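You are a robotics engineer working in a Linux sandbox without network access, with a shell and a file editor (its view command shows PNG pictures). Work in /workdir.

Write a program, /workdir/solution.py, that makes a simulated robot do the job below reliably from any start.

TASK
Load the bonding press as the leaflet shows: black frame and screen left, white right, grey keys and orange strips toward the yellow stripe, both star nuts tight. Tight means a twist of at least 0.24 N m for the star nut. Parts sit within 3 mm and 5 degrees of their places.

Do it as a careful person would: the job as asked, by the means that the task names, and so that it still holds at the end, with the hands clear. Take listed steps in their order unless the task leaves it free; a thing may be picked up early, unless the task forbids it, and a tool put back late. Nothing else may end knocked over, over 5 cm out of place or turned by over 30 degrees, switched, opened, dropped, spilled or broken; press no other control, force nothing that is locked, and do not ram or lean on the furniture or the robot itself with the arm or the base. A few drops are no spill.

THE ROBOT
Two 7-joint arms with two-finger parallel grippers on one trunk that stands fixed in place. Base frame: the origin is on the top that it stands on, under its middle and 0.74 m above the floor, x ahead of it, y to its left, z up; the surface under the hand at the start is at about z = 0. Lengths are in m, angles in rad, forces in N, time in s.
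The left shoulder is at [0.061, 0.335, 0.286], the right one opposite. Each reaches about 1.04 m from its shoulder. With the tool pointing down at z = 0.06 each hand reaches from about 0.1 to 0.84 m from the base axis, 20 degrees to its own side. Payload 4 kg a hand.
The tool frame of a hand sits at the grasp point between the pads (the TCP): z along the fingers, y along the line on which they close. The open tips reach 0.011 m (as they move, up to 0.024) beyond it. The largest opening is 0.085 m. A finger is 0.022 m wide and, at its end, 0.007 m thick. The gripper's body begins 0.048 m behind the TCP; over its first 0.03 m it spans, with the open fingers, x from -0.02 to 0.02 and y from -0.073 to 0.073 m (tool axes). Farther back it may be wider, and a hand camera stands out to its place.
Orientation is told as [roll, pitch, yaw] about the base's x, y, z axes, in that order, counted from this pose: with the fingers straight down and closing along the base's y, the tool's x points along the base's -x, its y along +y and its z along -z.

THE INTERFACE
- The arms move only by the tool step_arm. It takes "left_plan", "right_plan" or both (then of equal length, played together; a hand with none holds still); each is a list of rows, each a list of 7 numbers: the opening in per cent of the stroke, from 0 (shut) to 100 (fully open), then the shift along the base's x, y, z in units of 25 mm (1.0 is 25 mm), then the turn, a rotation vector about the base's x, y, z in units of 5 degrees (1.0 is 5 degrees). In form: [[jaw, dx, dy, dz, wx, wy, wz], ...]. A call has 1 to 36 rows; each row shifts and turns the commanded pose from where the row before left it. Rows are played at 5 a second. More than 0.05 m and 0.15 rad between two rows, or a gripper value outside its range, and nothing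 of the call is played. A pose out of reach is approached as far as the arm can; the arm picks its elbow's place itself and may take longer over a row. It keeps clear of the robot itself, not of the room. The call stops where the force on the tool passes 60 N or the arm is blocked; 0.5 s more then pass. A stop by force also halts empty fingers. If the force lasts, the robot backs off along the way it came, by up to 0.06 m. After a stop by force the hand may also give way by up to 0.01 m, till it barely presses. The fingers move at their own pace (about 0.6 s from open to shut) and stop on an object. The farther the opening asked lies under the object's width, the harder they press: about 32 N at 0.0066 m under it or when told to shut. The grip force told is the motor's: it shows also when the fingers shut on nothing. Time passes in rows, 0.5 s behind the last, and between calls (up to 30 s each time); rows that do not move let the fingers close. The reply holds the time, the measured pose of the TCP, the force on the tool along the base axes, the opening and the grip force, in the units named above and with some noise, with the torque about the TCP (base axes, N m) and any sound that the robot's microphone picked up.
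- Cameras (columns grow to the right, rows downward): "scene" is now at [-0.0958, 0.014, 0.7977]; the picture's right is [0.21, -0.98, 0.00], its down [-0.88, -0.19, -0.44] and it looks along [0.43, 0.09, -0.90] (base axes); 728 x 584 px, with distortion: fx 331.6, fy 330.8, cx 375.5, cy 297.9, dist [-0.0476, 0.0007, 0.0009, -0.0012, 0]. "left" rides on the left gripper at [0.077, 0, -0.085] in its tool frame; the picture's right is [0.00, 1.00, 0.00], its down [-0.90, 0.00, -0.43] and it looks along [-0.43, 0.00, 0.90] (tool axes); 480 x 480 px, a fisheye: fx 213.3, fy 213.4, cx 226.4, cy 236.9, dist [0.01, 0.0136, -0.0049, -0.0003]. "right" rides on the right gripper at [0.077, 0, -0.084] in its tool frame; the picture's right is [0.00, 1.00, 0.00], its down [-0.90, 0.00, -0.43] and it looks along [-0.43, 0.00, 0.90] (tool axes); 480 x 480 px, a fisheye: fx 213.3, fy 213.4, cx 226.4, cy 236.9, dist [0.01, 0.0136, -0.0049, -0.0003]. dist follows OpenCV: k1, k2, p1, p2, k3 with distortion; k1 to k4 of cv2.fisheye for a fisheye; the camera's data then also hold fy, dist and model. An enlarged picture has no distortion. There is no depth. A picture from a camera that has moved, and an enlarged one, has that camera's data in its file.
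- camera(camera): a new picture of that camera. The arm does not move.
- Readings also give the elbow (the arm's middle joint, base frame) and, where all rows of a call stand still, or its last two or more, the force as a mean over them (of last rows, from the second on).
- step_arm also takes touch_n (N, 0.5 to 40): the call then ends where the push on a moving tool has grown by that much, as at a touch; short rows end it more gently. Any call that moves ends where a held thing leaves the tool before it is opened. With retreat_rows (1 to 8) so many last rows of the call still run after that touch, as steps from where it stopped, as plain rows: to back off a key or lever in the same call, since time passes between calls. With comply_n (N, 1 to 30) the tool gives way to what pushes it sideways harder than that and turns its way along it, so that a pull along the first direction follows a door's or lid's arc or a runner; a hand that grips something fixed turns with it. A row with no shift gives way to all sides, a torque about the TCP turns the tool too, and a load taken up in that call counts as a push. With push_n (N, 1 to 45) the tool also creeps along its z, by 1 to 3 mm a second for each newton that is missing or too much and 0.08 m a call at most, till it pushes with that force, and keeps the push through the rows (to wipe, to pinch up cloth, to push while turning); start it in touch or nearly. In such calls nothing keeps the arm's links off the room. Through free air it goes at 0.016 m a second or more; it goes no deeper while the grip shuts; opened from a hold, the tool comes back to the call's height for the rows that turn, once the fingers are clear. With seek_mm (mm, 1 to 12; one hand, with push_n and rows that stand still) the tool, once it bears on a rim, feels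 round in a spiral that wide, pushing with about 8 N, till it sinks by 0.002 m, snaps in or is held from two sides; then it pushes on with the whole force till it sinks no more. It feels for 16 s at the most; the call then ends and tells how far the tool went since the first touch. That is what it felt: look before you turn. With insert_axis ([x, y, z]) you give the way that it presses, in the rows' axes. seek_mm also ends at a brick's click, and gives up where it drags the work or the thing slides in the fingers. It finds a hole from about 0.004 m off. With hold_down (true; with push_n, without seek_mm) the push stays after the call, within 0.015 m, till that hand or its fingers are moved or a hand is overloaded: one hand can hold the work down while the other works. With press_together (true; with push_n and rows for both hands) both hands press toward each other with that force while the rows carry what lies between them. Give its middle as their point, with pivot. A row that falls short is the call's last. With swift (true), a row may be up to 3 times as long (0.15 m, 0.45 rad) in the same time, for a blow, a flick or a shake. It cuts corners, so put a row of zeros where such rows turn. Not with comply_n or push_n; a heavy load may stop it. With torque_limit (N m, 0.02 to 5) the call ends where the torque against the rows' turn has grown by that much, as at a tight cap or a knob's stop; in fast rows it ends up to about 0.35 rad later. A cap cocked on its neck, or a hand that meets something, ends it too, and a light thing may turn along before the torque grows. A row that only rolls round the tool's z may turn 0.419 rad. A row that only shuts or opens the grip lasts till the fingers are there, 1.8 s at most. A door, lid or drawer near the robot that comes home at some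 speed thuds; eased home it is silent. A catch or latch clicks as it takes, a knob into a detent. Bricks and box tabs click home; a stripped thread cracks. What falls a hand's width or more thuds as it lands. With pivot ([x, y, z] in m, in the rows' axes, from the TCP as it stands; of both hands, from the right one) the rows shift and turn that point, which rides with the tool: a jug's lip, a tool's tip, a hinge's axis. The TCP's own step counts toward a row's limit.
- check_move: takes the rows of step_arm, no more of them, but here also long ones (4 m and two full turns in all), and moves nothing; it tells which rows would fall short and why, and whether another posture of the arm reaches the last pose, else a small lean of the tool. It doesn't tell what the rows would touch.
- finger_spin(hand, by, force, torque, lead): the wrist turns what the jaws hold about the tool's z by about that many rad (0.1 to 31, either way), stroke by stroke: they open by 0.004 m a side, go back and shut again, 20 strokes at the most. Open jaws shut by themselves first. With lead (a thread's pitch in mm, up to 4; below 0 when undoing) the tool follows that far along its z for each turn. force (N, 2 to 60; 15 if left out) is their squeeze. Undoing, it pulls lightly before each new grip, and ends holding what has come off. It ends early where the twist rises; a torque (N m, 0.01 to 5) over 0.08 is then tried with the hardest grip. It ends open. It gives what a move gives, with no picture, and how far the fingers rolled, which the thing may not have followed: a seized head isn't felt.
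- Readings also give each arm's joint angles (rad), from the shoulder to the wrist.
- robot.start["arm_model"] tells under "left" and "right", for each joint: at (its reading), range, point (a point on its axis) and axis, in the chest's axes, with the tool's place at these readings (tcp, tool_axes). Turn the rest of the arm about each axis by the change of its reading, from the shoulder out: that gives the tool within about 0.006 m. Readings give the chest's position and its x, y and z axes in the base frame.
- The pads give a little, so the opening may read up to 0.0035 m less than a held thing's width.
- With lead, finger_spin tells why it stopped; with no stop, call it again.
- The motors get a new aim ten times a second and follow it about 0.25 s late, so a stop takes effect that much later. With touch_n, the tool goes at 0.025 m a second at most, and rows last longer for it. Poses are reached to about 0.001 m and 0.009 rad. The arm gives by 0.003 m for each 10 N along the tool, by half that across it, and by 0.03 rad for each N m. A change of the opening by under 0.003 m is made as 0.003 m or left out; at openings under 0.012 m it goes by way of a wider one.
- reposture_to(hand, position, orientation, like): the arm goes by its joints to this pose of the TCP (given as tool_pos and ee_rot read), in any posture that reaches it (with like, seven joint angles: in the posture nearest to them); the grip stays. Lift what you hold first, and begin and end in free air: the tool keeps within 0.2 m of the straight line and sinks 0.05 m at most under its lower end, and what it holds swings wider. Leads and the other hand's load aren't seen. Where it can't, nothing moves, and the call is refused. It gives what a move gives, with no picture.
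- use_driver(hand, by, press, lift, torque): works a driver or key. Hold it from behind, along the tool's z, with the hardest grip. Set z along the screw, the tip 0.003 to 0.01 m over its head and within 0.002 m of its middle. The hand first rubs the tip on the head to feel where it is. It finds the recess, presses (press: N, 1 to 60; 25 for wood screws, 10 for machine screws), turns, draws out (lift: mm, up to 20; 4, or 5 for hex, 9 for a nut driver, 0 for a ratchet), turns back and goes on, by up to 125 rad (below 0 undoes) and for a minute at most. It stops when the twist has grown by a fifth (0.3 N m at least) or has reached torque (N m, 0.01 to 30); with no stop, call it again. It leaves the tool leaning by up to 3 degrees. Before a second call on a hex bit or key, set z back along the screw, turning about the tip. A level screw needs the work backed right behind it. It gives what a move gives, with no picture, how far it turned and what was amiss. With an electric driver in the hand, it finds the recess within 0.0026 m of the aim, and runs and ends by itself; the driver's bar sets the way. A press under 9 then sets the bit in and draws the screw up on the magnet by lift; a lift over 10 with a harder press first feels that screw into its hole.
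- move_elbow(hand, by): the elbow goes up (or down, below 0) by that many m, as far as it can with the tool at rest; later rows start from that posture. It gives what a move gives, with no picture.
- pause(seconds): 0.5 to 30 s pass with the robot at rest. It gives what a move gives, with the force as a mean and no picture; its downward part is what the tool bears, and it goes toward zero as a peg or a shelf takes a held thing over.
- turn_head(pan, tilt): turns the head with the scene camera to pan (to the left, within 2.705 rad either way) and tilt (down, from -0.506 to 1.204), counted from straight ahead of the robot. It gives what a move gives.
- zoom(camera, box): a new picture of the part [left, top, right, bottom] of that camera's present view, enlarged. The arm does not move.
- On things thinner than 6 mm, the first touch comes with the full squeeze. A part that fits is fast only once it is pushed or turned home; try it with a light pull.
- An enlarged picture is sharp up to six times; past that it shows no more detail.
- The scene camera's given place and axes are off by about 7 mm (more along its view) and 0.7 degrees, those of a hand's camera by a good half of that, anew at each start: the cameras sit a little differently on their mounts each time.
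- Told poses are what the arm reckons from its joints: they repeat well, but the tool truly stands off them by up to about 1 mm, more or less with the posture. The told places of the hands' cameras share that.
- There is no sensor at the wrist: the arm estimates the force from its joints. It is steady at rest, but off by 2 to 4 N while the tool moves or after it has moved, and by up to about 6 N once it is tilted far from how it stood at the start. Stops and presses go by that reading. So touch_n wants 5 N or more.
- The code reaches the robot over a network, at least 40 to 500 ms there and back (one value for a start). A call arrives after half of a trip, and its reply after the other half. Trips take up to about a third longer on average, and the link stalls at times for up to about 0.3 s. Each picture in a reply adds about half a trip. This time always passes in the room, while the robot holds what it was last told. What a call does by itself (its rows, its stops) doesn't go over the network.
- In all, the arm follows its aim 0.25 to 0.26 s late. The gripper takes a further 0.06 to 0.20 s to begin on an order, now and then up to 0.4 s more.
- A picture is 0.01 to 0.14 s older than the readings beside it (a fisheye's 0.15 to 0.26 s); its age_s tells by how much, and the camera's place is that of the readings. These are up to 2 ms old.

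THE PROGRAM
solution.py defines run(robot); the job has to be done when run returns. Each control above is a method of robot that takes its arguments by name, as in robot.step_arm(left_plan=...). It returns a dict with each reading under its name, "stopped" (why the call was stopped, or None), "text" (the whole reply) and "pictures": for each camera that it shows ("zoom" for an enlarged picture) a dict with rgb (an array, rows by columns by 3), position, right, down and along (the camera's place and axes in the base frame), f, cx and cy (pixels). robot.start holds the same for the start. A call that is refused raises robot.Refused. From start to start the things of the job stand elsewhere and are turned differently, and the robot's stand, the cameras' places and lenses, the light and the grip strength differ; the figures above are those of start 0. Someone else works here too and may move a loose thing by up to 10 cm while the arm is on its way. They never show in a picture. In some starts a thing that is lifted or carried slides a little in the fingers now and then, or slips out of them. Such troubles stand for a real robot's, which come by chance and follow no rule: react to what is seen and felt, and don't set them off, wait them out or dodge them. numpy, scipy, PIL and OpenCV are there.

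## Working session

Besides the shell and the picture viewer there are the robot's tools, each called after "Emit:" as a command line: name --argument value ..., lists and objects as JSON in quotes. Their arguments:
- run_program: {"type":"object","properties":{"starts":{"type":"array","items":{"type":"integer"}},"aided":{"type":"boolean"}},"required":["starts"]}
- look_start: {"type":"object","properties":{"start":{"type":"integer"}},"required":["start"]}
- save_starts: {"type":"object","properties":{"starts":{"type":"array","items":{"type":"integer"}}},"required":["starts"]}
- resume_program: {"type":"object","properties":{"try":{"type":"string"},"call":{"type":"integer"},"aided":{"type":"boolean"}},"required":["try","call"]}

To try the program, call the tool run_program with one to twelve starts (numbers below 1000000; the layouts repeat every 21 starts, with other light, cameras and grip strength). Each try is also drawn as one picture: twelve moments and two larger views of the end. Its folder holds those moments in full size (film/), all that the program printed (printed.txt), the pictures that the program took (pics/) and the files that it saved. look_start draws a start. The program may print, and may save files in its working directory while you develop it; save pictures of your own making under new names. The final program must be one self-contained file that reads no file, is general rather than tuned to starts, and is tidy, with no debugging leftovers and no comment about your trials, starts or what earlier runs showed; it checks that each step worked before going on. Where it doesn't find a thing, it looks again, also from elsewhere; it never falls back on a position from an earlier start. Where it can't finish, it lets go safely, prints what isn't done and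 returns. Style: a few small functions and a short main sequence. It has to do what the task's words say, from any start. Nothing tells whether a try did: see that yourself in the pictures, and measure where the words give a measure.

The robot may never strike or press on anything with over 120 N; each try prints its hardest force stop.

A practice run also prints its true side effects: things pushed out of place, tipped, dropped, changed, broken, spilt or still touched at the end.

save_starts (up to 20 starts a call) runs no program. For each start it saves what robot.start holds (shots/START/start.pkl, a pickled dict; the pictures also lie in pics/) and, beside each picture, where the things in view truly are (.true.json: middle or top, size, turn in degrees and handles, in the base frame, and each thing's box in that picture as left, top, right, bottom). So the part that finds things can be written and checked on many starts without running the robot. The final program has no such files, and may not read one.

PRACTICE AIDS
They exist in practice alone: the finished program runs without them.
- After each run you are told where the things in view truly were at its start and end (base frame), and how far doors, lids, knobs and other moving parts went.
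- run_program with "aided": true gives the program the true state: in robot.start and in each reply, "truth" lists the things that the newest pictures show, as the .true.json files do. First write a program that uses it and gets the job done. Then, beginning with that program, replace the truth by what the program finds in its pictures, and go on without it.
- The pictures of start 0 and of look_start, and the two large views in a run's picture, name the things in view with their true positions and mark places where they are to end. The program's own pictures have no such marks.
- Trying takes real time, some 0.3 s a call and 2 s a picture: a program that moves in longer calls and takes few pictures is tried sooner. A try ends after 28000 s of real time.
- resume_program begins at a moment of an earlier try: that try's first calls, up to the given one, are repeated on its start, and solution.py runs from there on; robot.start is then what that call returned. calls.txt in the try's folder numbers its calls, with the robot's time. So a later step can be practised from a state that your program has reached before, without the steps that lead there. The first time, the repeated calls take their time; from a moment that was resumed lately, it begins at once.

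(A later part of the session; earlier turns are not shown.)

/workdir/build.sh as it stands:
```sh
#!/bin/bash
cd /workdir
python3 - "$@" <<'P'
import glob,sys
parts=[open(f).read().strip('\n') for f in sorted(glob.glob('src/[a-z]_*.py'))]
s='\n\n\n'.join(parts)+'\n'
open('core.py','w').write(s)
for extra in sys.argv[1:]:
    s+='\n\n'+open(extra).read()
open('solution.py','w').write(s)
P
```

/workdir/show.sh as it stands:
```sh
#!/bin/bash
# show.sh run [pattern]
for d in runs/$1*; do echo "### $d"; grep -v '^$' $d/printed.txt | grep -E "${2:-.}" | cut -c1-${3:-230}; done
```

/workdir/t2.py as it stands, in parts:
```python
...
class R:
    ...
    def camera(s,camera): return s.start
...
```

View /workdir/runs/010_start0/film.png

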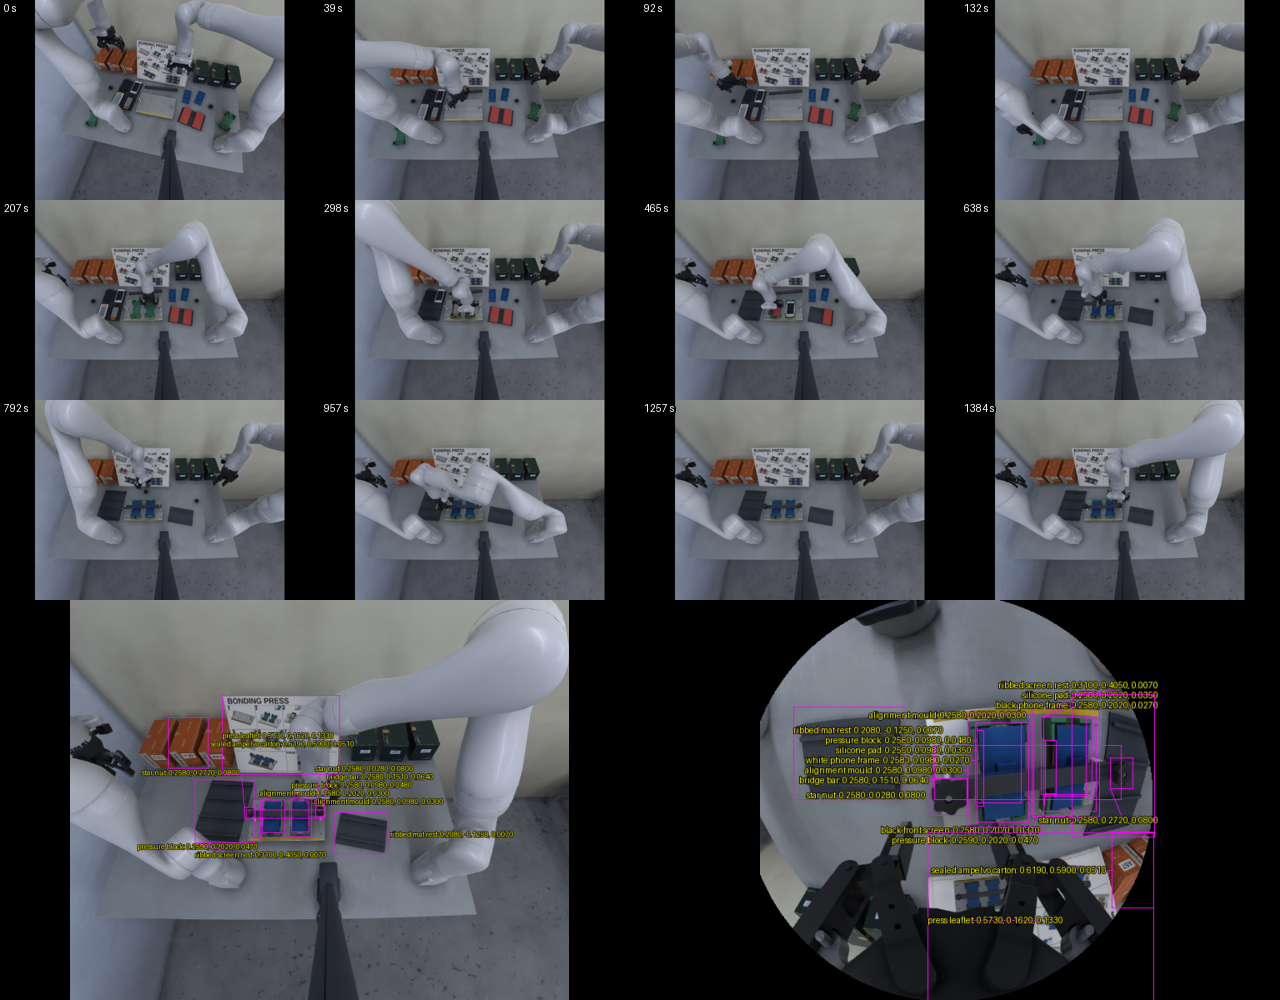

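```bash
cd /workdir && cat > x_tq.py <<'E'
def _run0(robot):
    def nut():
        r = robot.camera(camera="right")
        return [(t["centre"], t["yaw"], t["foot_top_z"]) for t in r["truth"] if t["name"] == "star nut"]
    print(nut())
    for i in range(4):
        r = robot.pause(seconds=2); print("  rest torque", r["right_torque"], r["right_wrist_force"])
    for tq in (.45, .45, .45, .6, .6, .8, .8, 1.0, 1.0, 1.5):
        r = robot.finger_spin(hand="right", by=6, force=15, torque=tq, lead=1.25)
        print(tq, nut(), r["text"][:600] if tq == 1.5 else "")
E
./build.sh dev.py x_tq.py
```

```text
(no output)
```

Emit:
resume_program --try "010_start0" --call 637 --aided true

```text
start 0: the program ran to its end; ended at 1569 s after 25 calls; force stops 0; side effects: none; picture: runs/011_start0/film.png
truly, at the start (base frame, m): alignment mould middle [0.072, 0.583, 0.014], turned 100.0 degrees; black phone frame middle [0.237, 0.364, 0.017], turned -95.0 degrees; black front screen middle [0.39, 0.445, 0.016], turned 85.0 degrees; silicone pad middle [0.218, -0.08, 0.017], turned -102.0 degrees; pressure block middle [0.385, -0.071, 0.01], turned -94.0 degrees; alignment mould middle [0.236, -0.382, 0.014], turned -115.0 degrees; white phone frame middle [0.244, 0.458, 0.017], turned 85.0 degrees; white front screen middle [0.382, 0.352, 0.016], turned -95.0 degrees; silicone pad middle [0.198, -0.171, 0.017], turned -102.0 degrees; pressure block middle [0.393, -0.174, 0.01], turned -106.0 degrees; bridge bar middle [0.417, 0.146, 0.006], turned -85.0 degrees; star nut middle [0.337, 0.56, 0.01], turned 124.0 degrees; star nut middle [0.329, -0.259, 0.01], turned 152.0 degrees; press leaflet middle [0.573, 0.162, 0.133], turned -92.0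 degrees; sealed ampelvo carton middle [0.611, 0.46, 0.051], turned -91.0 degrees; ribbed screen rest middle [0.31, 0.405, 0.007], turned -95.0 degrees
truly, at the end (base frame, m): alignment mould middle [0.258, 0.202, 0.03], turned 90.0 degrees; black phone frame middle [0.258, 0.202, 0.027], turned -90.0 degrees; black front screen middle [0.258, 0.202, 0.031], turned -90.0 degrees; silicone pad middle [0.258, 0.202, 0.035], turned -90.0 degrees; pressure block middle [0.259, 0.202, 0.047], turned -90.0 degrees; alignment mould middle [0.258, 0.098, 0.03], turned -90.0 degrees; white phone frame middle [0.258, 0.098, 0.027], turned -90.0 degrees; white front screen middle [0.258, 0.098, 0.031], turned -90.0 degrees; silicone pad middle [0.259, 0.098, 0.035], turned -90.0 degrees; pressure block middle [0.258, 0.098, 0.048], turned -90.0 degrees; bridge bar middle [0.258, 0.151, 0.064], turned -90.0 degrees; star nut middle [0.258, 0.272, 0.08], turned 65.0 degrees; star nut middle [0.258, 0.028, 0.08], turned 169.0 degrees; ribbed mat rest middle [0.208, -0.125, 0.007], turned -102.0 degrees; press leaflet middle [0.573, 0.162, 0.133], turned -92.0 degrees; ribbed screen rest middle [0.31, 0.405, 0.007], turned -95.0 degrees
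8, 0.272, 0.08], 65.0, [0.07, 0.089]), ([0.258, 0.028, 0.08], 169.0, [0.07, 0.089])] 
   SPIN [1568.2, 24] 2.793 4 [0.2567, 0.0277, 0.105] [1.014, 0.499, -0.068, 1.946, 0.049, 0.679, -0.778] [0.13, 0.11, 0.12] it turns too hard, or the strokes slip, at about 0.94 N m
1.5 [([0.258, 0.272, 0.08], 65.0, [0.07, 0.089]), ([0.258, 0.028, 0.08], 169.0, [0.07, 0.089])] time_s: 1568.2
left_tool_pos: [0.3203, 0.6401, 0.2499]
left_ee_rot: [0.004, 0.0, 3.138]
left_wrist_force: [0.5, 0.8, 1.2]
left_mean force: [0.53, 0.86, 1.21]
left_torque: [-0.15, 0.09, 0.07]
left_grip_width: 0.058
left_gripper_force: 0.0
left_joint angles: [-0.86, 0.288, 0.023, 1.709, -0.009, 1.148, 0.888]
left_elbow: [0.1342, 0.4241, 0.6889]
right_tool_pos: [0.2567, 0.0277, 0.105]
right_ee_rot: [-0.014, 0.012, -2.81]
right_wrist_force: [-0.8, 0.1, 0.6]
right_mean force: [-1.02, -0.01, 0.77]
right_torque: [0.13, 0.11, 0.12]
right_grip_width: 0.052
right_gripper_force: 0.0
right_joint angles: [
END [1568.2, 25] real 144 s cpu 1
```

```bash
cd /workdir && ./show.sh 011 . 260 | head -40
```

```text
### runs/011_start0
[([0.258, 0.272, 0.08], 65.0, [0.07, 0.089]), ([0.258, 0.028, 0.08], -179.0, [0.07, 0.089])]
  rest torque [0.24, -0.07, 0.2] [-0.6, -0.5, -0.8]
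  rest torque [0.24, -0.1, 0.2] [-0.8, -0.5, -0.7]
  rest torque [0.23, -0.08, 0.2] [-0.8, -0.5, -0.8]
  rest torque [0.23, -0.1, 0.2] [-0.8, -0.5, -0.6]
   SPIN [1267.8, 6] 0.017 2 [0.2571, 0.0286, 0.1041] [1.248, 0.51, 0.251, 1.943, -0.187, 0.702, -1.714] [0.24, -0.13, 0.05] the twist at the wrist rose to the torque asked for
0.45 [([0.258, 0.272, 0.08], 65.0, [0.07, 0.089]), ([0.258, 0.028, 0.08], 179.0, [0.07, 0.089])] 
   SPIN [1279.8, 8] 0.017 2 [0.2574, 0.0283, 0.104] [1.253, 0.51, 0.258, 1.943, -0.19, 0.705, -1.731] [0.18, -0.26, 0.05] the twist at the wrist rose to the torque asked for
0.45 [([0.258, 0.272, 0.08], 65.0, [0.07, 0.089]), ([0.258, 0.028, 0.08], 179.0, [0.07, 0.089])] 
   SPIN [1314.1, 10] 1.571 5 [0.2575, 0.0282, 0.1044] [0.949, 0.518, -0.168, 1.925, 0.138, 0.707, -0.506] [0.37, -0.02, 0.05] the twist at the wrist rose to the torque asked for
0.45 [([0.258, 0.272, 0.08], 65.0, [0.07, 0.089]), ([0.258, 0.028, 0.08], 178.0, [0.07, 0.089])] 
   SPIN [1340.0, 12] 6.004 3 [0.2578, 0.0277, 0.1044] [1.501, 0.562, 0.62, 1.946, -0.454, 0.775, -2.772] [0.03, 0.03, 0.12] None
0.6 [([0.258, 0.272, 0.08], 65.0, [0.07, 0.089]), ([0.258, 0.028, 0.08], 175.0, [0.07, 0.089])] 
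   SPIN [1386.8, 14] 4.032 5 [0.2575, 0.0281, 0.1045] [1.052, 0.508, -0.012, 1.927, 0.003, 0.703, -0.962] [0.4, -0.21, 0.05] the twist at the wrist rose to the torque asked for
0.6 [([0.258, 0.272, 0.08], 65.0, [0.07, 0.089]), ([0.258, 0.028, 0.08], 174.0, [0.07, 0.089])] 
   SPIN [1419.1, 16] 3.63 4 [0.2578, 0.0276, 0.1043] [1.204, 0.508, 0.204, 1.937, -0.164, 0.707, -1.592] [-0.01, -0.26, 0.01] it turns too hard, or the strokes slip, at about 0.71 N m
0.8 [([0.258, 0.272, 0.08], 65.0, [0.07, 0.089]), ([0.258, 0.028, 0.08], 173.0, [0.07, 0.089])] 
   SPIN [1450.4, 18] 3.054 4 [0.2575, 0.028, 0.1044] [1.312, 0.515, 0.347, 1.946, -0.264, 0.714, -2.002] [0.12, -0.08, 0.16] it turns too hard, or the strokes slip, at about 0.68 N m
0.8 [([0.258, 0.272, 0.08], 65.0, [0.07, 0.089]), ([0.258, 0.028, 0.08], 172.0, [0.07, 0.089])] 
   SPIN [1495.0, 20] 6.004 5 [0.2572, 0.0284, 0.1046] [1.255, 0.506, 0.269, 1.948, -0.209, 0.7, -1.719] [0.43, -0.06, 0.13] None
1.0 [([0.258, 0.272, 0.08], 65.0, [0.07, 0.089]), ([0.258, 0.028, 0.08], 170.0, [0.07, 0.089])] 
   SPIN [1539.3, 22] 4.782 5 [0.2571, 0.0279, 0.1049] [1.023, 0.499, -0.056, 1.946, 0.044, 0.677, -0.803] [0.44, 0.0, 0.17] it turns too hard, or the strokes slip, at about 0.83 N m
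1.0 [([0.258, 0.272, 0.08], 65.0, [0.07, 0.089]), ([0.258, 0.028, 0.08], 169.0, [0.07, 0.089])] 
   SPIN [1568.2, 24] 2.793 4 [0.2567, 0.0277, 0.105] [1.014, 0.499, -0.068, 1.946, 0.049, 0.679, -0.778] [0.13, 0.11, 0.12] it turns too hard, or the strokes slip, at about 0.94 N m
1.5 [([0.258, 0.272, 0.08], 65.0, [0.07, 0.089]), ([0.258, 0.028, 0.08], 169.0, [0.07, 0.089])] time_s: 1568.2
left_tool_pos: [0.3203, 0.6401, 0.2499]
left_ee_rot: [0.004, 0.0, 3.138]
left_wrist_force: [0.5, 0.8, 1.2]
left_mean force: [0.53, 0.86, 1.21]
left_torque: [-0.15, 0.09, 0.07]
left_grip_width: 0.058
left_gripper_force: 0.0
left_joint angles: [-0.86, 0.288, 0.023, 1.709, -0.009, 1.148, 0.888]
left_elbow: [0.1342, 0.4241, 0.6889]
right_tool_pos: [0.2567, 0.0277, 0.105]
right_ee_rot: [-0.014, 0.012, -2.81]
right_wrist_force: [-0.8, 0.1, 0.6]
right_mean force: [-1.02, -0.01, 0.77]
right_torque: [0.13, 0.11, 0.12]
```

```bash
cd /workdir && cat > x_tq.py <<'E'
def _run0(robot):
    def nut():
        r = robot.camera(camera="right")
        return [t["yaw"] for t in r["truth"] if t["name"] == "star nut"]
    def go(jaw, deg, n, **k):
        r = robot.step_arm(right_plan=[[jaw, 0, 0, 0, 0, 0, deg / 5]] * n, **k)
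        print(f"jaw {jaw} deg {deg}x{n} {k} yaw {np.degrees(r['right_ee_rot'][2]):.1f} j7 {r['right_joint angles'][6]} tq {r['right_torque']} w {r['right_grip_width']} f {r['right_gripper_force']} nut {nut()} | {r['stopped']}")
    print(nut())
    go(60, -3, 10, torque_limit=.2); go(60, 3, 10, torque_limit=.2); go(60, -3, 10, torque_limit=.1); go(60, 3, 10, torque_limit=.1)
    go(0, 0, 4)
    for tq in (.2, .3, .4, .5, .6, .7, .8):
        go(0, -1, 20, torque_limit=tq)
        go(60, 0, 3); go(60, 2, 2); go(0, 0, 4)
    for i in range(12):
        go(0, 1, 3, torque_limit=.25)
    for i in range(14):
        go(0, -1, 3, torque_limit=.25)
    for tq in (.3, .4, .5, .6):
        go(60, 0, 3); go(0, 0, 4)
        go(0, -1, 20, torque_limit=tq)
E
./build.sh dev.py x_tq.py
```

```text
(no output)
```

Emit:
resume_program --try "010_start0" --call 637 --aided true

```text
start 0: the program ran to its end; ended at 1389 s after 143 calls; force stops 0; side effects: press nut is still touched; picture: runs/012_start0/film.png
truly, at the start (base frame, m): alignment mould middle [0.072, 0.583, 0.014], turned 100.0 degrees; black phone frame middle [0.237, 0.364, 0.017], turned -95.0 degrees; black front screen middle [0.39, 0.445, 0.016], turned 85.0 degrees; silicone pad middle [0.218, -0.08, 0.017], turned -102.0 degrees; pressure block middle [0.385, -0.071, 0.01], turned -94.0 degrees; alignment mould middle [0.236, -0.382, 0.014], turned -115.0 degrees; white phone frame middle [0.244, 0.458, 0.017], turned 85.0 degrees; white front screen middle [0.382, 0.352, 0.016], turned -95.0 degrees; silicone pad middle [0.198, -0.171, 0.017], turned -102.0 degrees; pressure block middle [0.393, -0.174, 0.01], turned -106.0 degrees; bridge bar middle [0.417, 0.146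, 0.006], turned -85.0 degrees; star nut middle [0.337, 0.56, 0.01], turned 124.0 degrees; star nut middle [0.329, -0.259, 0.01], turned 152.0 degrees; press leaflet middle [0.573, 0.162, 0.133], turned -92.0 degrees; sealed ampelvo carton middle [0.611, 0.46, 0.051], turned -91.0 degrees; ribbed screen rest middle [0.31, 0.405, 0.007], turned -95.0 degrees
truly, at the end (base frame, m): alignment mould middle [0.258, 0.202, 0.03], turned 90.0 degrees; black phone frame middle [0.258, 0.202, 0.027], turned -90.0 degrees; black front screen middle [0.258, 0.202, 0.031], turned -90.0 degrees; silicone pad middle [0.258, 0.202, 0.035], turned -90.0 degrees; pressure block middle [0.259, 0.202, 0.047], turned -90.0 degrees; alignment mould middle [0.258, 0.098, 0.03], turned -90.0 degrees; white phone frame middle [0.258, 0.098, 0.027], turned -90.0 degrees; white front screen middle [0.258, 0.098, 0.031], turned -90.0 degrees; silicone pad middle [0.259, 0.098, 0.035], turned -90.0 degrees; pressure block middle [0.258, 0.098, 0.048], turned -90.0 degrees; bridge bar middle [0.258, 0.151, 0.064], turned -90.0 degrees; star nut middle [0.258, 0.272, 0.08], turned 65.0 degrees; star nut middle [0.258, 0.028, 0.08], turned 174.0 degrees; ribbed mat rest middle [0.208, -0.125, 0.007], turned -102.0 degrees; press leaflet middle [0.573, 0.162, 0.133], turned -92.0 degrees; ribbed screen rest middle [0.31, 0.405, 0.007], turned -95.0 degrees
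5 nut [65.0, 175.0] | None
   STOP [1382.5, 136] step_arm stopped in row 3 (right hand): the torque grew by the amount asked; the commanded pose is now the measured one
jaw 0 deg -1x20 {'torque_limit': 0.5} yaw 62.8 j7 -2.691 tq [0.18, -0.19, 0.15] w 0.0348 f 31.9 nut [65.0, 174.0] | stopped in row 3 (right hand): the torque grew by the amount asked; the commanded pose is now the measured one
jaw 60 deg 0x3 {} yaw 62.9 j7 -2.691 tq [0.11, -0.1, -0.08] w 0.0508 f 0.1 nut [65.0, 174.0] | None
jaw 0 deg 0x4 {} yaw 63.1 j7 -2.69 tq [-0.02, -0.34, 0.2] w 0.0348 f 31.7 nut [65.0, 174.0] | None
   STOP [1388.6, 142] step_arm stopped in row 4 (right hand): the torque grew by the amount asked; the commanded pose is now the measured one
jaw 0 deg -1x20 {'torque_limit': 0.6} yaw 60.2 j7 -2.728 tq [0.12, -0.29, 0.22] w 0.0348 f 31.8 nut [65.0, 174.0] | stopped in row 4 (right hand): the torque grew by the amount asked; the commanded pose is now the measured one
END [1388.6, 143] real 101 s cpu 1
```

```bash
cd /workdir && ./show.sh 012 '^jaw|^\[' 230 | grep -v "jaw 60 deg [02]x"
```

```text
### runs/012_start0
[65.0, -179.0]
jaw 60 deg -3x10 {'torque_limit': 0.2} yaw 106.6 j7 -2.082 tq [0.06, 0.11, 0.03] w 0.0524 f 0.0 nut [65.0, -179.0] | None
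jaw 60 deg 3x10 {'torque_limit': 0.2} yaw 136.5 j7 -1.658 tq [-0.01, -0.16, 0.02] w 0.0524 f 0.1 nut [65.0, -179.0] | None
jaw 60 deg -3x10 {'torque_limit': 0.1} yaw 131.6 j7 -1.728 tq [0.35, -0.03, 0.12] w 0.0524 f 0.1 nut [65.0, -179.0] | stopped in row 3 (right hand): the torque grew by the amount asked; the commanded pose is now the measured one
jaw 60 deg 3x10 {'torque_limit': 0.1} yaw 146.3 j7 -1.52 tq [0.21, -0.21, 0.01] w 0.0524 f 0.0 nut [65.0, -179.0] | stopped in row 7 (right hand): the torque grew by the amount asked; the commanded pose is now the measured one
jaw 0 deg 0x4 {} yaw 146.2 j7 -1.522 tq [0.52, -0.34, -0.08] w 0.0352 f 31.8 nut [65.0, -179.0] | None
jaw 0 deg -1x20 {'torque_limit': 0.2} yaw 145.4 j7 -1.534 tq [-0.12, 0.02, -0.22] w 0.0348 f 32.0 nut [65.0, -179.0] | stopped in row 3 (right hand): the torque grew by the amount asked; the commanded pose is now the measured one
jaw 0 deg 0x4 {} yaw 149.8 j7 -1.471 tq [0.5, -0.29, 0.16] w 0.0352 f 32.6 nut [65.0, -179.0] | None
jaw 0 deg -1x20 {'torque_limit': 0.3} yaw 148.8 j7 -1.485 tq [0.15, 0.02, -0.01] w 0.0352 f 31.9 nut [65.0, -179.0] | stopped in row 3 (right hand): the torque grew by the amount asked; the commanded pose is now the measured one
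jaw 0 deg 0x4 {} yaw 153.1 j7 -1.426 tq [0.24, -0.18, 0.18] w 0.0352 f 31.8 nut [65.0, -179.0] | None
jaw 0 deg -1x20 {'torque_limit': 0.4} yaw 133.9 j7 -1.696 tq [-0.08, -0.09, 0.39] w 0.0344 f 29.0 nut [65.0, -179.0] | None
jaw 0 deg 0x4 {} yaw 137.3 j7 -1.651 tq [0.49, -0.2, -0.01] w 0.034 f 31.6 nut [65.0, -179.0] | None
jaw 0 deg -1x20 {'torque_limit': 0.5} yaw 132.3 j7 -1.723 tq [0.27, -0.26, 0.09] w 0.0344 f 31.8 nut [65.0, -180.0] | stopped in row 7 (right hand): the torque grew by the amount asked; the commanded pose is now the measured one
jaw 0 deg 0x4 {} yaw 136.3 j7 -1.667 tq [0.67, -0.33, 0.13] w 0.034 f 31.9 nut [65.0, -180.0] | None
jaw 0 deg -1x20 {'torque_limit': 0.6} yaw 116.9 j7 -1.939 tq [0.29, -0.14, 0.38] w 0.0352 f 32.6 nut [65.0, 178.0] | None
jaw 0 deg 0x4 {} yaw 120.5 j7 -1.888 tq [0.41, 0.16, -0.07] w 0.0352 f 31.9 nut [65.0, 178.0] | None
jaw 0 deg -1x20 {'torque_limit': 0.7} yaw 101.2 j7 -2.161 tq [0.01, -0.09, 0.48] w 0.034 f 28.6 nut [65.0, 178.0] | None
jaw 0 deg 0x4 {} yaw 104.2 j7 -2.121 tq [-0.03, 0.07, -0.12] w 0.034 f 31.4 nut [65.0, 178.0] | None
jaw 0 deg -1x20 {'torque_limit': 0.8} yaw 85.1 j7 -2.386 tq [0.17, -0.03, 0.34] w 0.0352 f 31.4 nut [65.0, 176.0] | None
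jaw 0 deg 0x4 {} yaw 88.4 j7 -2.335 tq [0.4, -0.3, 0.12] w 0.0352 f 31.1 nut [65.0, 176.0] | None
jaw 0 deg 1x3 {'torque_limit': 0.25} yaw 90.9 j7 -2.306 tq [0.12, 0.11, -0.03] w 0.0352 f 31.8 nut [65.0, 176.0] | None
jaw 0 deg 1x3 {'torque_limit': 0.25} yaw 91.9 j7 -2.293 tq [0.23, 0.39, 0.08] w 0.0348 f 31.8 nut [65.0, 177.0] | stopped in row 2 (right hand): the torque grew by the amount asked; the commanded pose is now the measured one
jaw 0 deg 1x3 {'torque_limit': 0.25} yaw 94.2 j7 -2.26 tq [0.15, -0.42, 0.07] w 0.0348 f 31.7 nut [65.0, 177.0] | None
jaw 0 deg 1x3 {'torque_limit': 0.25} yaw 97.3 j7 -2.218 tq [-0.03, -0.38, 0.23] w 0.0344 f 32.1 nut [65.0, 177.0] | None
jaw 0 deg 1x3 {'torque_limit': 0.25} yaw 100.2 j7 -2.178 tq [0.07, -0.08, -0.11] w 0.0344 f 31.9 nut [65.0, 177.0] | None
jaw 0 deg 1x3 {'torque_limit': 0.25} yaw 101.6 j7 -2.155 tq [0.24, 0.33, 0.1] w 0.034 f 31.7 nut [65.0, 177.0] | stopped in row 3 (right hand): the torque grew by the amount asked; the commanded pose is now the measured one
jaw 0 deg 1x3 {'torque_limit': 0.25} yaw 102.5 j7 -2.142 tq [0.2, 0.36, 0.04] w 0.034 f 31.4 nut [65.0, 177.0] | stopped in row 3 (right hand): the torque grew by the amount asked; the commanded pose is now the measured one
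jaw 0 deg 1x3 {'torque_limit': 0.25} yaw 102.9 j7 -2.135 tq [0.05, 0.18, 0.23] w 0.034 f 31.1 nut [65.0, 177.0] | stopped in row 3 (right hand): the torque grew by the amount asked; the commanded pose is now the measured one
jaw 0 deg 1x3 {'torque_limit': 0.25} yaw 103.2 j7 -2.128 tq [0.29, -0.16, 0.14] w 0.034 f 31.7 nut [65.0, 177.0] | stopped in row 2 (right hand): the torque grew by the amount asked; the commanded pose is now the measured one
jaw 0 deg 1x3 {'torque_limit': 0.25} yaw 103.5 j7 -2.124 tq [0.2, 0.25, 0.17] w 0.034 f 31.8 nut [65.0, 177.0] | stopped in row 3 (right hand): the torque grew by the amount asked; the commanded pose is now the measured one
jaw 0 deg 1x3 {'torque_limit': 0.25} yaw 103.7 j7 -2.121 tq [0.26, 0.02, 0.22] w 0.034 f 32.1 nut [65.0, 177.0] | stopped in row 3 (right hand): the torque grew by the amount asked; the commanded pose is now the measured one
jaw 0 deg 1x3 {'torque_limit': 0.25} yaw 103.9 j7 -2.115 tq [0.32, -0.25, 0.19] w 0.034 f 31.9 nut [65.0, 177.0] | stopped in row 3 (right hand): the torque grew by the amount asked; the commanded pose is now the measured one
jaw 0 deg -1x3 {'torque_limit': 0.25} yaw 101.4 j7 -2.15 tq [0.25, -0.19, 0.46] w 0.034 f 31.2 nut [65.0, 177.0] | None
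jaw 0 deg -1x3 {'torque_limit': 0.25} yaw 100.3 j7 -2.166 tq [0.01, -0.36, 0.01] w 0.0344 f 32.3 nut [65.0, 177.0] | stopped in row 3 (right hand): the torque grew by the amount asked; the commanded pose is now the measured one
jaw 0 deg -1x3 {'torque_limit': 0.25} yaw 100.2 j7 -2.168 tq [0.13, -0.03, 0.18] w 0.0344 f 32.0 nut [65.0, 177.0] | stopped in row 2 (right hand): the torque grew by the amount asked; the commanded pose is now the measured one
jaw 0 deg -1x3 {'torque_limit': 0.25} yaw 99.9 j7 -2.173 tq [0.17, 0.26, 0.15] w 0.0344 f 31.8 nut [65.0, 177.0] | stopped in row 3 (right hand): the torque grew by the amount asked; the commanded pose is now the measured one
jaw 0 deg -1x3 {'torque_limit': 0.25} yaw 99.9 j7 -2.173 tq [0.2, -0.26, 0.09] w 0.0344 f 31.4 nut [65.0, 177.0] | stopped in row 3 (right hand): the torque grew by the amount asked; the commanded pose is now the measured one
jaw 0 deg -1x3 {'torque_limit': 0.25} yaw 100.0 j7 -2.173 tq [0.3, 0.2, 0.25] w 0.0344 f 31.6 nut [65.0, 177.0] | stopped in row 2 (right hand): the torque grew by the amount asked; the commanded pose is now the measured one
jaw 0 deg -1x3 {'torque_limit': 0.25} yaw 99.8 j7 -2.176 tq [0.33, 0.04, -0.03] w 0.0344 f 31.9 nut [65.0, 177.0] | stopped in row 2 (right hand): the torque grew by the amount asked; the commanded pose is now the measured one
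jaw 0 deg -1x3 {'torque_limit': 0.25} yaw 99.8 j7 -2.176 tq [0.2, 0.12, 0.1] w 0.0344 f 32.0 nut [65.0, 177.0] | stopped in row 3 (right hand): the torque grew by the amount asked; the commanded pose is now the measured one
jaw 0 deg -1x3 {'torque_limit': 0.25} yaw 99.5 j7 -2.182 tq [0.12, -0.59, 0.14] w 0.0344 f 31.0 nut [65.0, 177.0] | stopped in row 3 (right hand): the torque grew by the amount asked; the commanded pose is now the measured one
jaw 0 deg -1x3 {'torque_limit': 0.25} yaw 99.4 j7 -2.183 tq [0.34, -0.11, -0.02] w 0.0344 f 32.2 nut [65.0, 177.0] | stopped in row 2 (right hand): the torque grew by the amount asked; the commanded pose is now the measured one
jaw 0 deg -1x3 {'torque_limit': 0.25} yaw 99.1 j7 -2.187 tq [0.1, -0.35, 0.04] w 0.0344 f 31.5 nut [65.0, 176.0] | stopped in row 3 (right hand): the torque grew by the amount asked; the commanded pose is now the measured one
jaw 0 deg -1x3 {'torque_limit': 0.25} yaw 99.1 j7 -2.189 tq [0.09, 0.0, 0.03] w 0.0344 f 31.9 nut [65.0, 176.0] | stopped in row 3 (right hand): the torque grew by the amount asked; the commanded pose is now the measured one
jaw 0 deg -1x3 {'torque_limit': 0.25} yaw 99.2 j7 -2.189 tq [0.32, -0.13, -0.12] w 0.0344 f 31.0 nut [65.0, 176.0] | stopped in row 2 (right hand): the torque grew by the amount asked; the commanded pose is now the measured one
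jaw 0 deg -1x3 {'torque_limit': 0.25} yaw 99.2 j7 -2.189 tq [0.34, -0.35, 0.21] w 0.0344 f 31.3 nut [65.0, 176.0] | stopped in row 2 (right hand): the torque grew by the amount asked; the commanded pose is now the measured one
jaw 0 deg 0x4 {} yaw 99.4 j7 -2.187 tq [0.23, -0.28, 0.34] w 0.0344 f 32.1 nut [65.0, 176.0] | None
jaw 0 deg -1x20 {'torque_limit': 0.3} yaw 79.4 j7 -2.461 tq [0.32, -0.01, 0.34] w 0.0348 f 32.1 nut [65.0, 175.0] | None
jaw 0 deg 0x4 {} yaw 79.0 j7 -2.463 tq [0.35, -0.27, 0.25] w 0.0348 f 31.7 nut [65.0, 175.0] | None
jaw 0 deg -1x20 {'torque_limit': 0.4} yaw 63.5 j7 -2.681 tq [0.08, -0.08, -0.13] w 0.0348 f 31.7 nut [65.0, 175.0] | stopped in row 18 (right hand): the torque grew by the amount asked; the commanded pose is now the measured one
jaw 0 deg 0x4 {} yaw 63.9 j7 -2.679 tq [0.0, -0.2, 0.17] w 0.0348 f 31.5 nut [65.0, 175.0] | None
jaw 0 deg -1x20 {'torque_limit': 0.5} yaw 62.8 j7 -2.691 tq [0.18, -0.19, 0.15] w 0.0348 f 31.9 nut [65.0, 174.0] | stopped in row 3 (right hand): the torque grew by the amount asked; the commanded pose is now the measured one
jaw 0 deg 0x4 {} yaw 63.1 j7 -2.69 tq [-0.02, -0.34, 0.2] w 0.0348 f 31.7 nut [65.0, 174.0] | None
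jaw 0 deg -1x20 {'torque_limit': 0.6} yaw 60.2 j7 -2.728 tq [0.12, -0.29, 0.22] w 0.0348 f 31.8 nut [65.0, 174.0] | stopped in row 4 (right hand): the torque grew by the amount asked; the commanded pose is now the measured one
```

```bash
cd /workdir && ./show.sh 010 . 190 | awk '/== mould -1/,/== black frame/' ; ./show.sh 010 . 190 | awk '/== pad -1/,/== block 1/'; ./show.sh 010 . 190 | awk '/== bar/,/== nut 1/'
```

```text
== mould -1 at call [166.4, 124]
 [124] route <mould [ 235.9  -382.68   -0.11  155.09   -0.05   -0.02]> -> <right cost 9 grip [ -6.79   0.    24.41   0.   -20.     0.  ] to [  0. -52.  16. 180.]>
 [130] look_at <mould [ 236.16 -383.31    0.18  154.84   -0.02   -0.02]> -> view q=0.95/1 #43
 [133] look_at <mould [ 236.32 -383.01    0.37  154.91   -0.06   -0.02]> -> view q=0.86/1 #44
      jaws 48: width 56.0 squeeze 31.8 z 24.5 F [-2.5, -0.6, 1.7]
 [136] pick -> held
 [143] in_hand -> [[   1.93    1.06   26.31 -179.71  -20.73  179.7 ], [view, view]] q=0.67/22 #45
 [143] sight -> [258.35 150.23   0.46   0.06   0.01   0.01] q=0.85/1 #45
 [148] in_hand -> [[   2.33    1.1    25.59 -179.73  -20.2   179.59], [view, view]] q=0.62/30 #47
 [148] sight -> [257.74 150.12   0.37  -0.27   0.01   0.  ] q=0.68/1 #47
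      touch [206.3, 150] 9 stopped in row 9 ( of 11 z 0.0473 [-1.9, -1.2, 0.1] set_in
mould stops 6.1 mm over its seat
 [155] in_hand -> [[   2.      1.14   26.07 -179.75  -20.96  179.66], [view, view]] q=0.65/30 #49
 [155] sight -> [258.58 150.46   0.44  -0.03   0.     0.01] q=0.83/1 #49
 [160] in_hand -> [[   2.01    1.15   26.01 -179.87  -20.95  179.87], [view, view]] q=0.61/30 #51
 [160] sight -> [257.88 150.35   0.6   -0.32   0.01   0.  ] q=0.71/1 #51
mould stops -0.3 mm over its seat
 [162] set_in -> True
      jaws 64: width 64.4 squeeze 0.0 z 41.2 F [-1.1, -0.9, -0.2]
 [167] look_at <mould [257.84  97.42  16.19 179.83  -0.06  -0.01]> -> view q=0.87/1 #53
 [169] sight -> [258.48 150.17   0.7   -0.11   0.02  -0.01] q=0.74/1 #53
mould lies [-0.55 -0.76 -0.52 -0.06  0.03  0.02]
 [169] inspect -> seated
== black frame 1 at call [225.4, 169]
== pad -1 at call [471.5, 337]
 [337] route <pad [ 200.11 -179.48   14.12  167.41   -0.08   -4.62]> -> <right cost 21 grip [ -8.3    0.    21.94   0.   -25.     0.  ] to [  0. -52.  33. 180.]>
 [342] look_at <pad [ 197.95 -172.53   14.16  167.57   -0.01   -0.01]> -> view q=1.00/3 #95
 [345] look_at <pad [ 197.73 -172.72   14.21  167.65   -0.03   -0.01]> -> view q=1.00/1 #96
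      jaws 53: width 56.8 squeeze 15.1 z 36.0 F [-1.8, -0.4, -0.1]
 [348] pick -> held
 [355] in_hand -> [[   1.36    1.43   23.49 -180.    -25.05 -179.88], [view, view]] q=0.97/1 #97
 [355] sight -> [258.62 149.44   0.28  -0.15   0.03   0.05] q=0.80/1 #97
 [360] in_hand -> [[   1.11    1.39   23.53 -179.93  -24.98  179.95], [view, view]] q=1.00/1 #99
 [360] sight -> [258.54 149.68   0.19  -0.12   0.02   0.06] q=0.74/1 #99
      touch [508.9, 362] 9 stopped in row 16  of 16 z 0.0587 [-2.6, -1.9, 0.4] set_in
pad stops 3.8 mm over its seat
 [367] in_hand -> [[   1.7     1.39   23.87 -179.91  -28.26  179.94], [view, view]] q=0.97/1 #101
 [367] sight -> [258.28 149.51   0.02  -0.09   0.03   0.06] q=0.79/1 #101
 [372] in_hand -> [[   1.41    1.28   23.85 -179.89  -28.09 -179.94], [view, view]] q=0.99/1 #103
 [372] sight -> [258.58 149.61   0.2   -0.08   0.02   0.05] q=0.69/1 #103
pad stops -0.8 mm over its seat
 [374] set_in -> True
      jaws 65: width 65.2 squeeze 0.1 z 54.0 F [-2.4, -1.4, 0.5]
 [379] look_at <pad [258.7   97.08  32.61 179.97  -0.04  -0.01]> -> view q=0.94/1 #105
 [381] sight -> [258.4  149.5    0.28  -0.11   0.04   0.04] q=0.82/1 #105
pad lies [ 0.39 -0.4  -0.64  0.08  0.   -0.03]
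 [381] inspect -> seated
== block 1 at call [528.3, 381]
== bar 0 at call [614.5, 450]
 [450] route <bar [418.58 145.77   0.94  95.3    0.02  -0.  ]> -> <right cost 0 grip [  0.     0.    27.03 180.    -0.     0.  ] to [ 0.  0. 58. 90.]>
 [455] look_at <bar [417.2  147.2    0.26  94.81   0.01   0.  ]> -> view q=0.72/2 #124
 [458] look_at <bar [417.63 147.7   -0.21  94.83  -0.    -0.  ]> -> view q=0.57/54 #125
      jaws 16: width 24.0 squeeze 31.5 z 27.1 F [0.5, 0.2, 0.5]
 [461] pick -> held
 [467] in_hand -> [[  -0.36    1.08   26.97    0.04    0.36 -179.73], [view, view]] q=0.68/1 #126
 [467] sight -> [257.81 150.68   0.19  -0.09   0.01  -0.01] q=0.85/1 #126
 [472] in_hand -> [[  -0.29    1.16   27.27    0.02    0.58 -179.73], [view, view]] q=0.72/1 #128
 [472] sight -> [257.81 150.43   0.48  -0.03   0.    -0.01] q=0.81/1 #128
      touch [652.7, 474] 9 stopped in row 30  of 33 z 0.091 [-1.1, -1.0, -0.8] set_in
bar stops 5.3 mm over its seat
 [479] in_hand -> [[  -0.12    1.21   26.88    0.08   -1.7  -179.71], [view, view]] q=0.73/1 #130
 [479] sight -> [257.79 150.53   0.43  -0.12   0.     0.  ] q=0.83/1 #130
 [484] in_hand -> [[  -0.62    1.12   27.44    0.15   -0.77 -179.67], [view, view]] q=0.74/1 #132
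 [484] sight -> [257.64 150.52   0.27  -0.15   0.01  -0.01] q=0.73/1 #132
      touch [669.0, 486] 9 stopped in row 30  of 34 z 0.091 [-0.6, 0.2, -0.9] set_in
bar stops 5.3 mm over its seat
 [491] in_hand -> [[  -1.07    1.19   27.54    0.21   -2.18 -179.76], [view, view]] q=0.75/1 #134
 [491] sight -> [257.56 150.36   0.29  -0.14   0.01  -0.01] q=0.73/1 #134
 [496] in_hand -> [[  -1.09    1.22   27.56    0.2    -2.21 -179.72], [view, view]] q=0.74/1 #136
 [496] sight -> [257.83 150.59   0.32  -0.15   0.    -0.01] q=0.74/1 #136
      touch [680.9, 498] 9 stopped in row 9 ( of 34 z 0.1138 [-1.4, -1.1, -2.5] set_in
bar stops 27.9 mm over its seat
 [503] in_hand -> [[  -1.11    1.19   27.64    0.16   -1.26 -179.72], [view, view]] q=0.75/1 #138
 [503] sight -> [257.66 150.19   0.32  -0.     0.01  -0.01] q=0.72/1 #138
 [508] in_hand -> [[  -0.92    1.21   27.81    0.19   -1.39 -179.87], [view, view]] q=0.78/1 #140
 [508] sight -> [257.93 150.26   0.26  -0.08   0.    -0.  ] q=0.72/1 #140
      touch [696.3, 510] 9 stopped in row 31  of 34 z 0.091 [-1.0, -0.2, -1.0] set_in
bar stops 4.9 mm over its seat
 [515] in_hand -> [[  -1.02    1.21   27.95    0.22   -2.87 -179.84], [view, view]] q=0.76/1 #142
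 [515] sight -> [257.63 150.37   0.19  -0.14   0.01   0.  ] q=0.75/1 #142
 [520] in_hand -> [[  -1.19    1.21   27.66    0.24   -2.97 -179.99], [view, view]] q=0.75/1 #144
 [520] sight -> [257.85 150.53   0.22  -0.12   0.    -0.  ] q=0.75/1 #144
      touch [711.8, 522] 9 stopped in row 27  of 34 z 0.0963 [1.0, -1.5, -1.3] set_in
bar stops 10.4 mm over its seat
 [527] in_hand -> [[  -1.09    1.24   27.79    0.25   -2.43 -179.94], [view, view]] q=0.71/1 #146
 [527] sight -> [257.87 150.14   0.22  -0.02   0.01  -0.  ] q=0.75/1 #146
 [532] in_hand -> [[  -0.95    1.3    27.95    0.22   -2.42 -179.9 ], [view, view]] q=0.72/1 #148
 [532] sight -> [257.79 150.31   0.3   -0.04   0.     0.  ] q=0.75/1 #148
bar stops -1.1 mm over its seat
 [534] set_in -> True
      jaws 32: width 31.6 squeeze 0.0 z 85.3 F [-0.6, -0.4, 0.4]
 [539] look_at <bar [258.32 151.69  57.01  90.05   0.01   0.  ]> -> view q=0.67/54 #150
 [541] sight -> [257.75 150.28   0.23   0.05   0.01  -0.  ] q=0.86/1 #150
bar lies [ 1.4  -0.56 -1.22  0.    0.01 -0.01]
 [541] inspect -> seated
== nut 1 at call [737.8, 541]
```

```bash
cd /workdir && ./show.sh 007 . 190 | awk '/== bar/,/== nut 1/'; python3 lg.py 010 bar 3 1.0 1 128 129 150 130 148 151
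```

```text
== bar 0 at call [648.5, 383]
 [383] choose <bar [428.29  36.86   0.18  91.93   0.56  -0.73]> -> <right cost 4 grip [  0.     0.    27.03 180.    -0.     0.  ] turn 0>
 [388] look_at <bar [428.52  37.5   -0.05  92.     0.15  -0.73]> -> view q=0.51/27 #91
 [391] look_at <bar [428.56  37.6   -0.48  91.91   0.05   0.06]> -> view q=0.51/27 #92
      jaws 16: width 24.0 squeeze 33.9 z 27.1 F [0.1, -0.5, 0.7]
 [394] pick -> held
 [400] in_hand -> [[ -0.57   0.15  26.87  -0.15  -1.2  179.7 ], view] q=0.61/30 #93
 [402] sight <press [257.5  49.6   0.   -0.    0.    0. ]> -> [257.89  49.74  -0.02   0.03  -0.03  -0.05] q=0.82/1 #95
 [407] in_hand -> [[ -1.01   0.25  26.57  -0.17  -0.94 179.73], view] q=0.60/30 #96
 [409] sight <press [257.5  49.6   0.   -0.    0.    0. ]> -> [257.94  50.02   0.08  -0.01  -0.02  -0.02] q=0.71/1 #98
bar stops 0.7 mm over its seat
 [411] set_in -> True
      jaws 30: width 30.4 squeeze 0.0 z 85.5 F [0.0, -0.2, 0.3]
 [416] look_at <bar [258.2   48.25  58.14  90.16  -0.12  -0.14]> -> view q=0.60/27 #99
 [418] sight <press [257.5  49.6   0.   -0.    0.    0. ]> -> [257.81  49.63  -0.12   0.05  -0.01  -0.01] q=0.77/1 #100
bar lies [-1.39 -0.39  0.26  0.11 -0.13 -0.13]
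== nut 1 at call [708.4, 418]
```

View /workdir/view/bar.png

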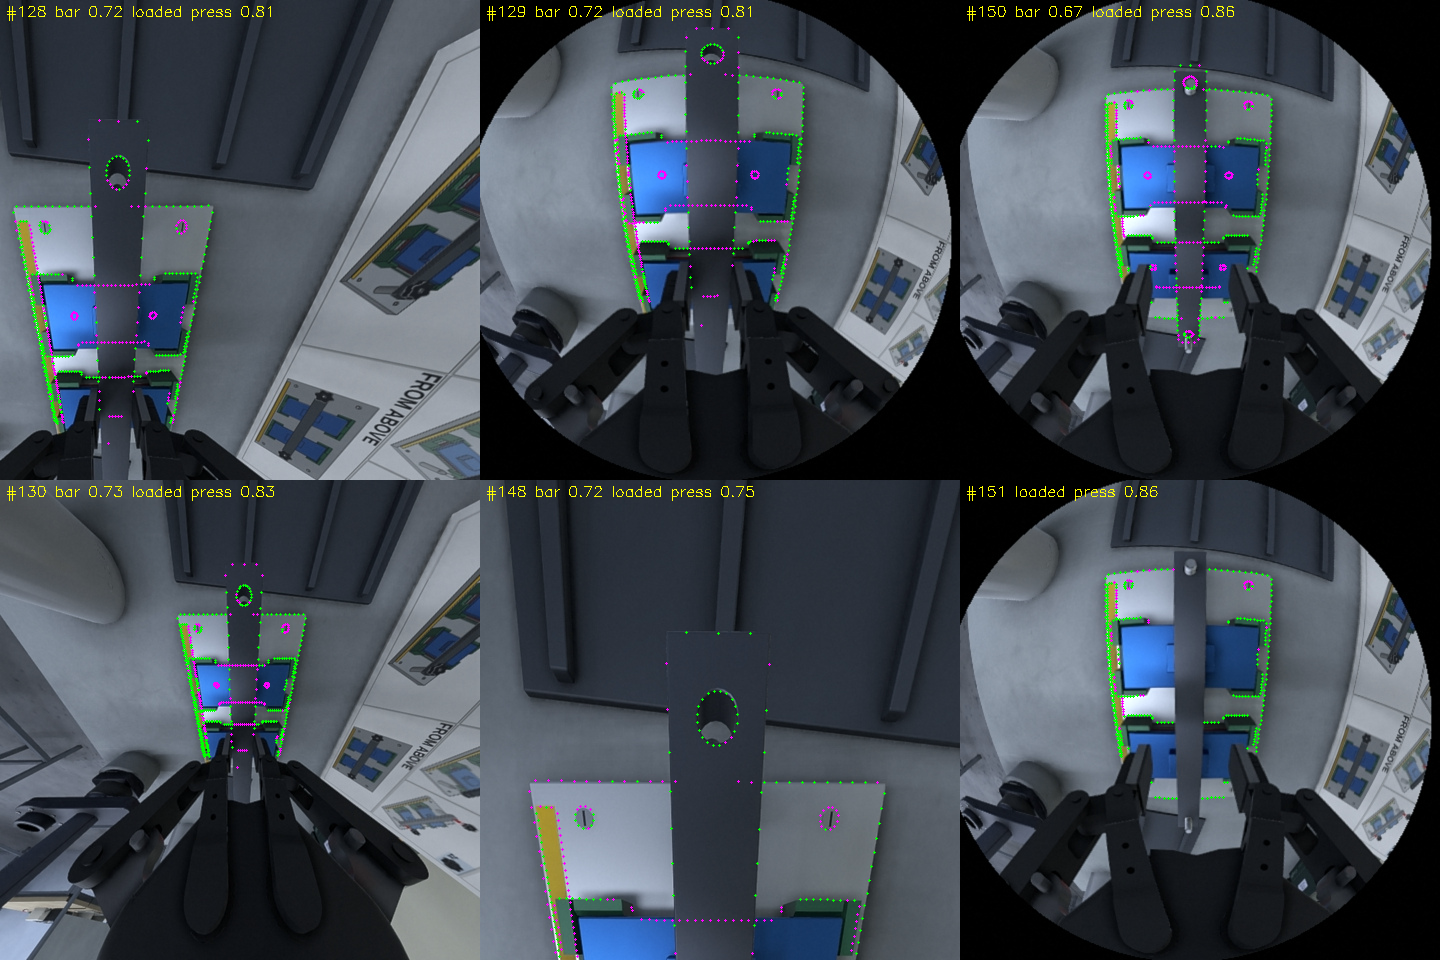

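```bash
cd /workdir && sed -n '470,476p' runs/010_start0/calls.txt; cat > x_bar.py <<'E'
def _run0(robot):
    def bar():
        r = robot.camera(camera="right")
        return [(t["centre"], t["yaw"], t["tilt"], t["foot_top_z"]) for t in r["truth"] if t["name"] == "bridge bar"]
    def go(dz, n=1, dx=0, dy=0, **k):
        r = robot.step_arm(right_plan=[[16 / .853, dx / 25, dy / 25, dz / 25, 0, 0, 0]] * n, **k)
        print(f"dz {dz}x{n} {r['right_tool_pos']} {r['right_ee_rot']} F {r['right_wrist_force']} tq {r['right_torque']} {bar()} | {r['stopped']}")
    go(0)
    for i in range(12): go(-1, 2)
    for i in range(10): go(-1, 1)
    go(0, 3)
E
./build.sh dev.py x_bar.py
```

```text
470 643.6 s zoom
471 644.8 s pause
472 645.0 s camera
473 646.1 s step_arm
474 652.7 s step_arm
475 654.8 s step_arm
476 655.9 s pause
```

Emit:
resume_program --try "010_start0" --call 473 --aided true

```text
start 0: the program ran to its end; ended at 674 s after 48 calls; force stops 0; side effects: press bridge is still touched; picture: runs/013_start0/film.png
truly, at the start (base frame, m): alignment mould middle [0.072, 0.583, 0.014], turned 100.0 degrees; black phone frame middle [0.237, 0.364, 0.017], turned -95.0 degrees; black front screen middle [0.39, 0.445, 0.016], turned 85.0 degrees; silicone pad middle [0.218, -0.08, 0.017], turned -102.0 degrees; pressure block middle [0.385, -0.071, 0.01], turned -94.0 degrees; alignment mould middle [0.236, -0.382, 0.014], turned -115.0 degrees; white phone frame middle [0.244, 0.458, 0.017], turned 85.0 degrees; white front screen middle [0.382, 0.352, 0.016], turned -95.0 degrees; silicone pad middle [0.198, -0.171, 0.017], turned -102.0 degrees; pressure block middle [0.393, -0.174, 0.01], turned -106.0 degrees; bridge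 bar middle [0.417, 0.146, 0.006], turned -85.0 degrees; star nut middle [0.337, 0.56, 0.01], turned 124.0 degrees; star nut middle [0.329, -0.259, 0.01], turned 152.0 degrees; press leaflet middle [0.573, 0.162, 0.133], turned -92.0 degrees; sealed ampelvo carton middle [0.611, 0.46, 0.051], turned -91.0 degrees; ribbed screen rest middle [0.31, 0.405, 0.007], turned -95.0 degrees
truly, at the end (base frame, m): alignment mould middle [0.258, 0.202, 0.03], turned 90.0 degrees; black phone frame middle [0.258, 0.202, 0.027], turned -90.0 degrees; black front screen middle [0.258, 0.202, 0.031], turned -90.0 degrees; silicone pad middle [0.258, 0.202, 0.035], turned -90.0 degrees; pressure block middle [0.259, 0.202, 0.047], turned -90.0 degrees; alignment mould middle [0.258, 0.098, 0.03], turned -90.0 degrees; white phone frame middle [0.258, 0.098, 0.027], turned -90.0 degrees; white front screen middle [0.258, 0.098, 0.031], turned -90.0 degrees; silicone pad middle [0.259, 0.098, 0.035], turned -90.0 degrees; pressure block middle [0.258, 0.098, 0.048], turned -90.0 degrees; bridge bar middle [0.257, 0.15, 0.07], turned -90.0 degrees; star nut middle [0.337, 0.56, 0.01], turned 124.0 degrees; star nut middle [0.329, -0.259, 0.01], turned 152.0 degrees; ribbed screen rest middle [0.31, 0.405, 0.007], turned -95.0 degrees; ribbed mat rest middle [0.208, -0.125, 0.007], turned -102.0 degrees; press leaflet middle [0.573, 0.162, 0.133], turned -92.0 degrees
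7], -90.0, 3, [0.058, 0.082])] | None
dz -1x1 [0.2569, 0.1512, 0.091] [0.009, -0.012, -1.572] F [0.2, -2.3, 8.5] tq [0.14, 0.06, 0.12] [([0.257, 0.15, 0.07], -90.0, 3, [0.058, 0.082])] | None
dz -1x1 [0.2569, 0.1512, 0.091] [0.009, -0.012, -1.572] F [-0.1, -3.0, 10.3] tq [0.15, 0.06, 0.09] [([0.257, 0.15, 0.07], -90.0, 3, [0.058, 0.082])] | None
dz -1x1 [0.2569, 0.1513, 0.091] [0.011, -0.012, -1.572] F [-0.4, -3.6, 12.1] tq [0.14, 0.07, 0.12] [([0.257, 0.15, 0.07], -90.0, 3, [0.058, 0.082])] | None
dz -1x1 [0.2569, 0.1513, 0.091] [0.011, -0.01, -1.572] F [-0.7, -4.4, 13.9] tq [0.17, 0.06, 0.11] [([0.257, 0.15, 0.07], -90.0, 3, [0.058, 0.082])] | None
dz -1x1 [0.2569, 0.1514, 0.091] [0.011, -0.01, -1.572] F [-1.1, -5.0, 15.8] tq [0.15, 0.05, 0.1] [([0.257, 0.15, 0.07], -90.0, 3, [0.058, 0.082])] | None
dz 0x3 [0.2569, 0.1515, 0.091] [0.01, -0.009, -1.573] F [-1.2, -4.9, 15.5] tq [0.17, 0.04, 0.08] [([0.257, 0.15, 0.07], -90.0, 3, [0.058, 0.082])] | None
END [673.8, 48] real 19 s cpu 1
```

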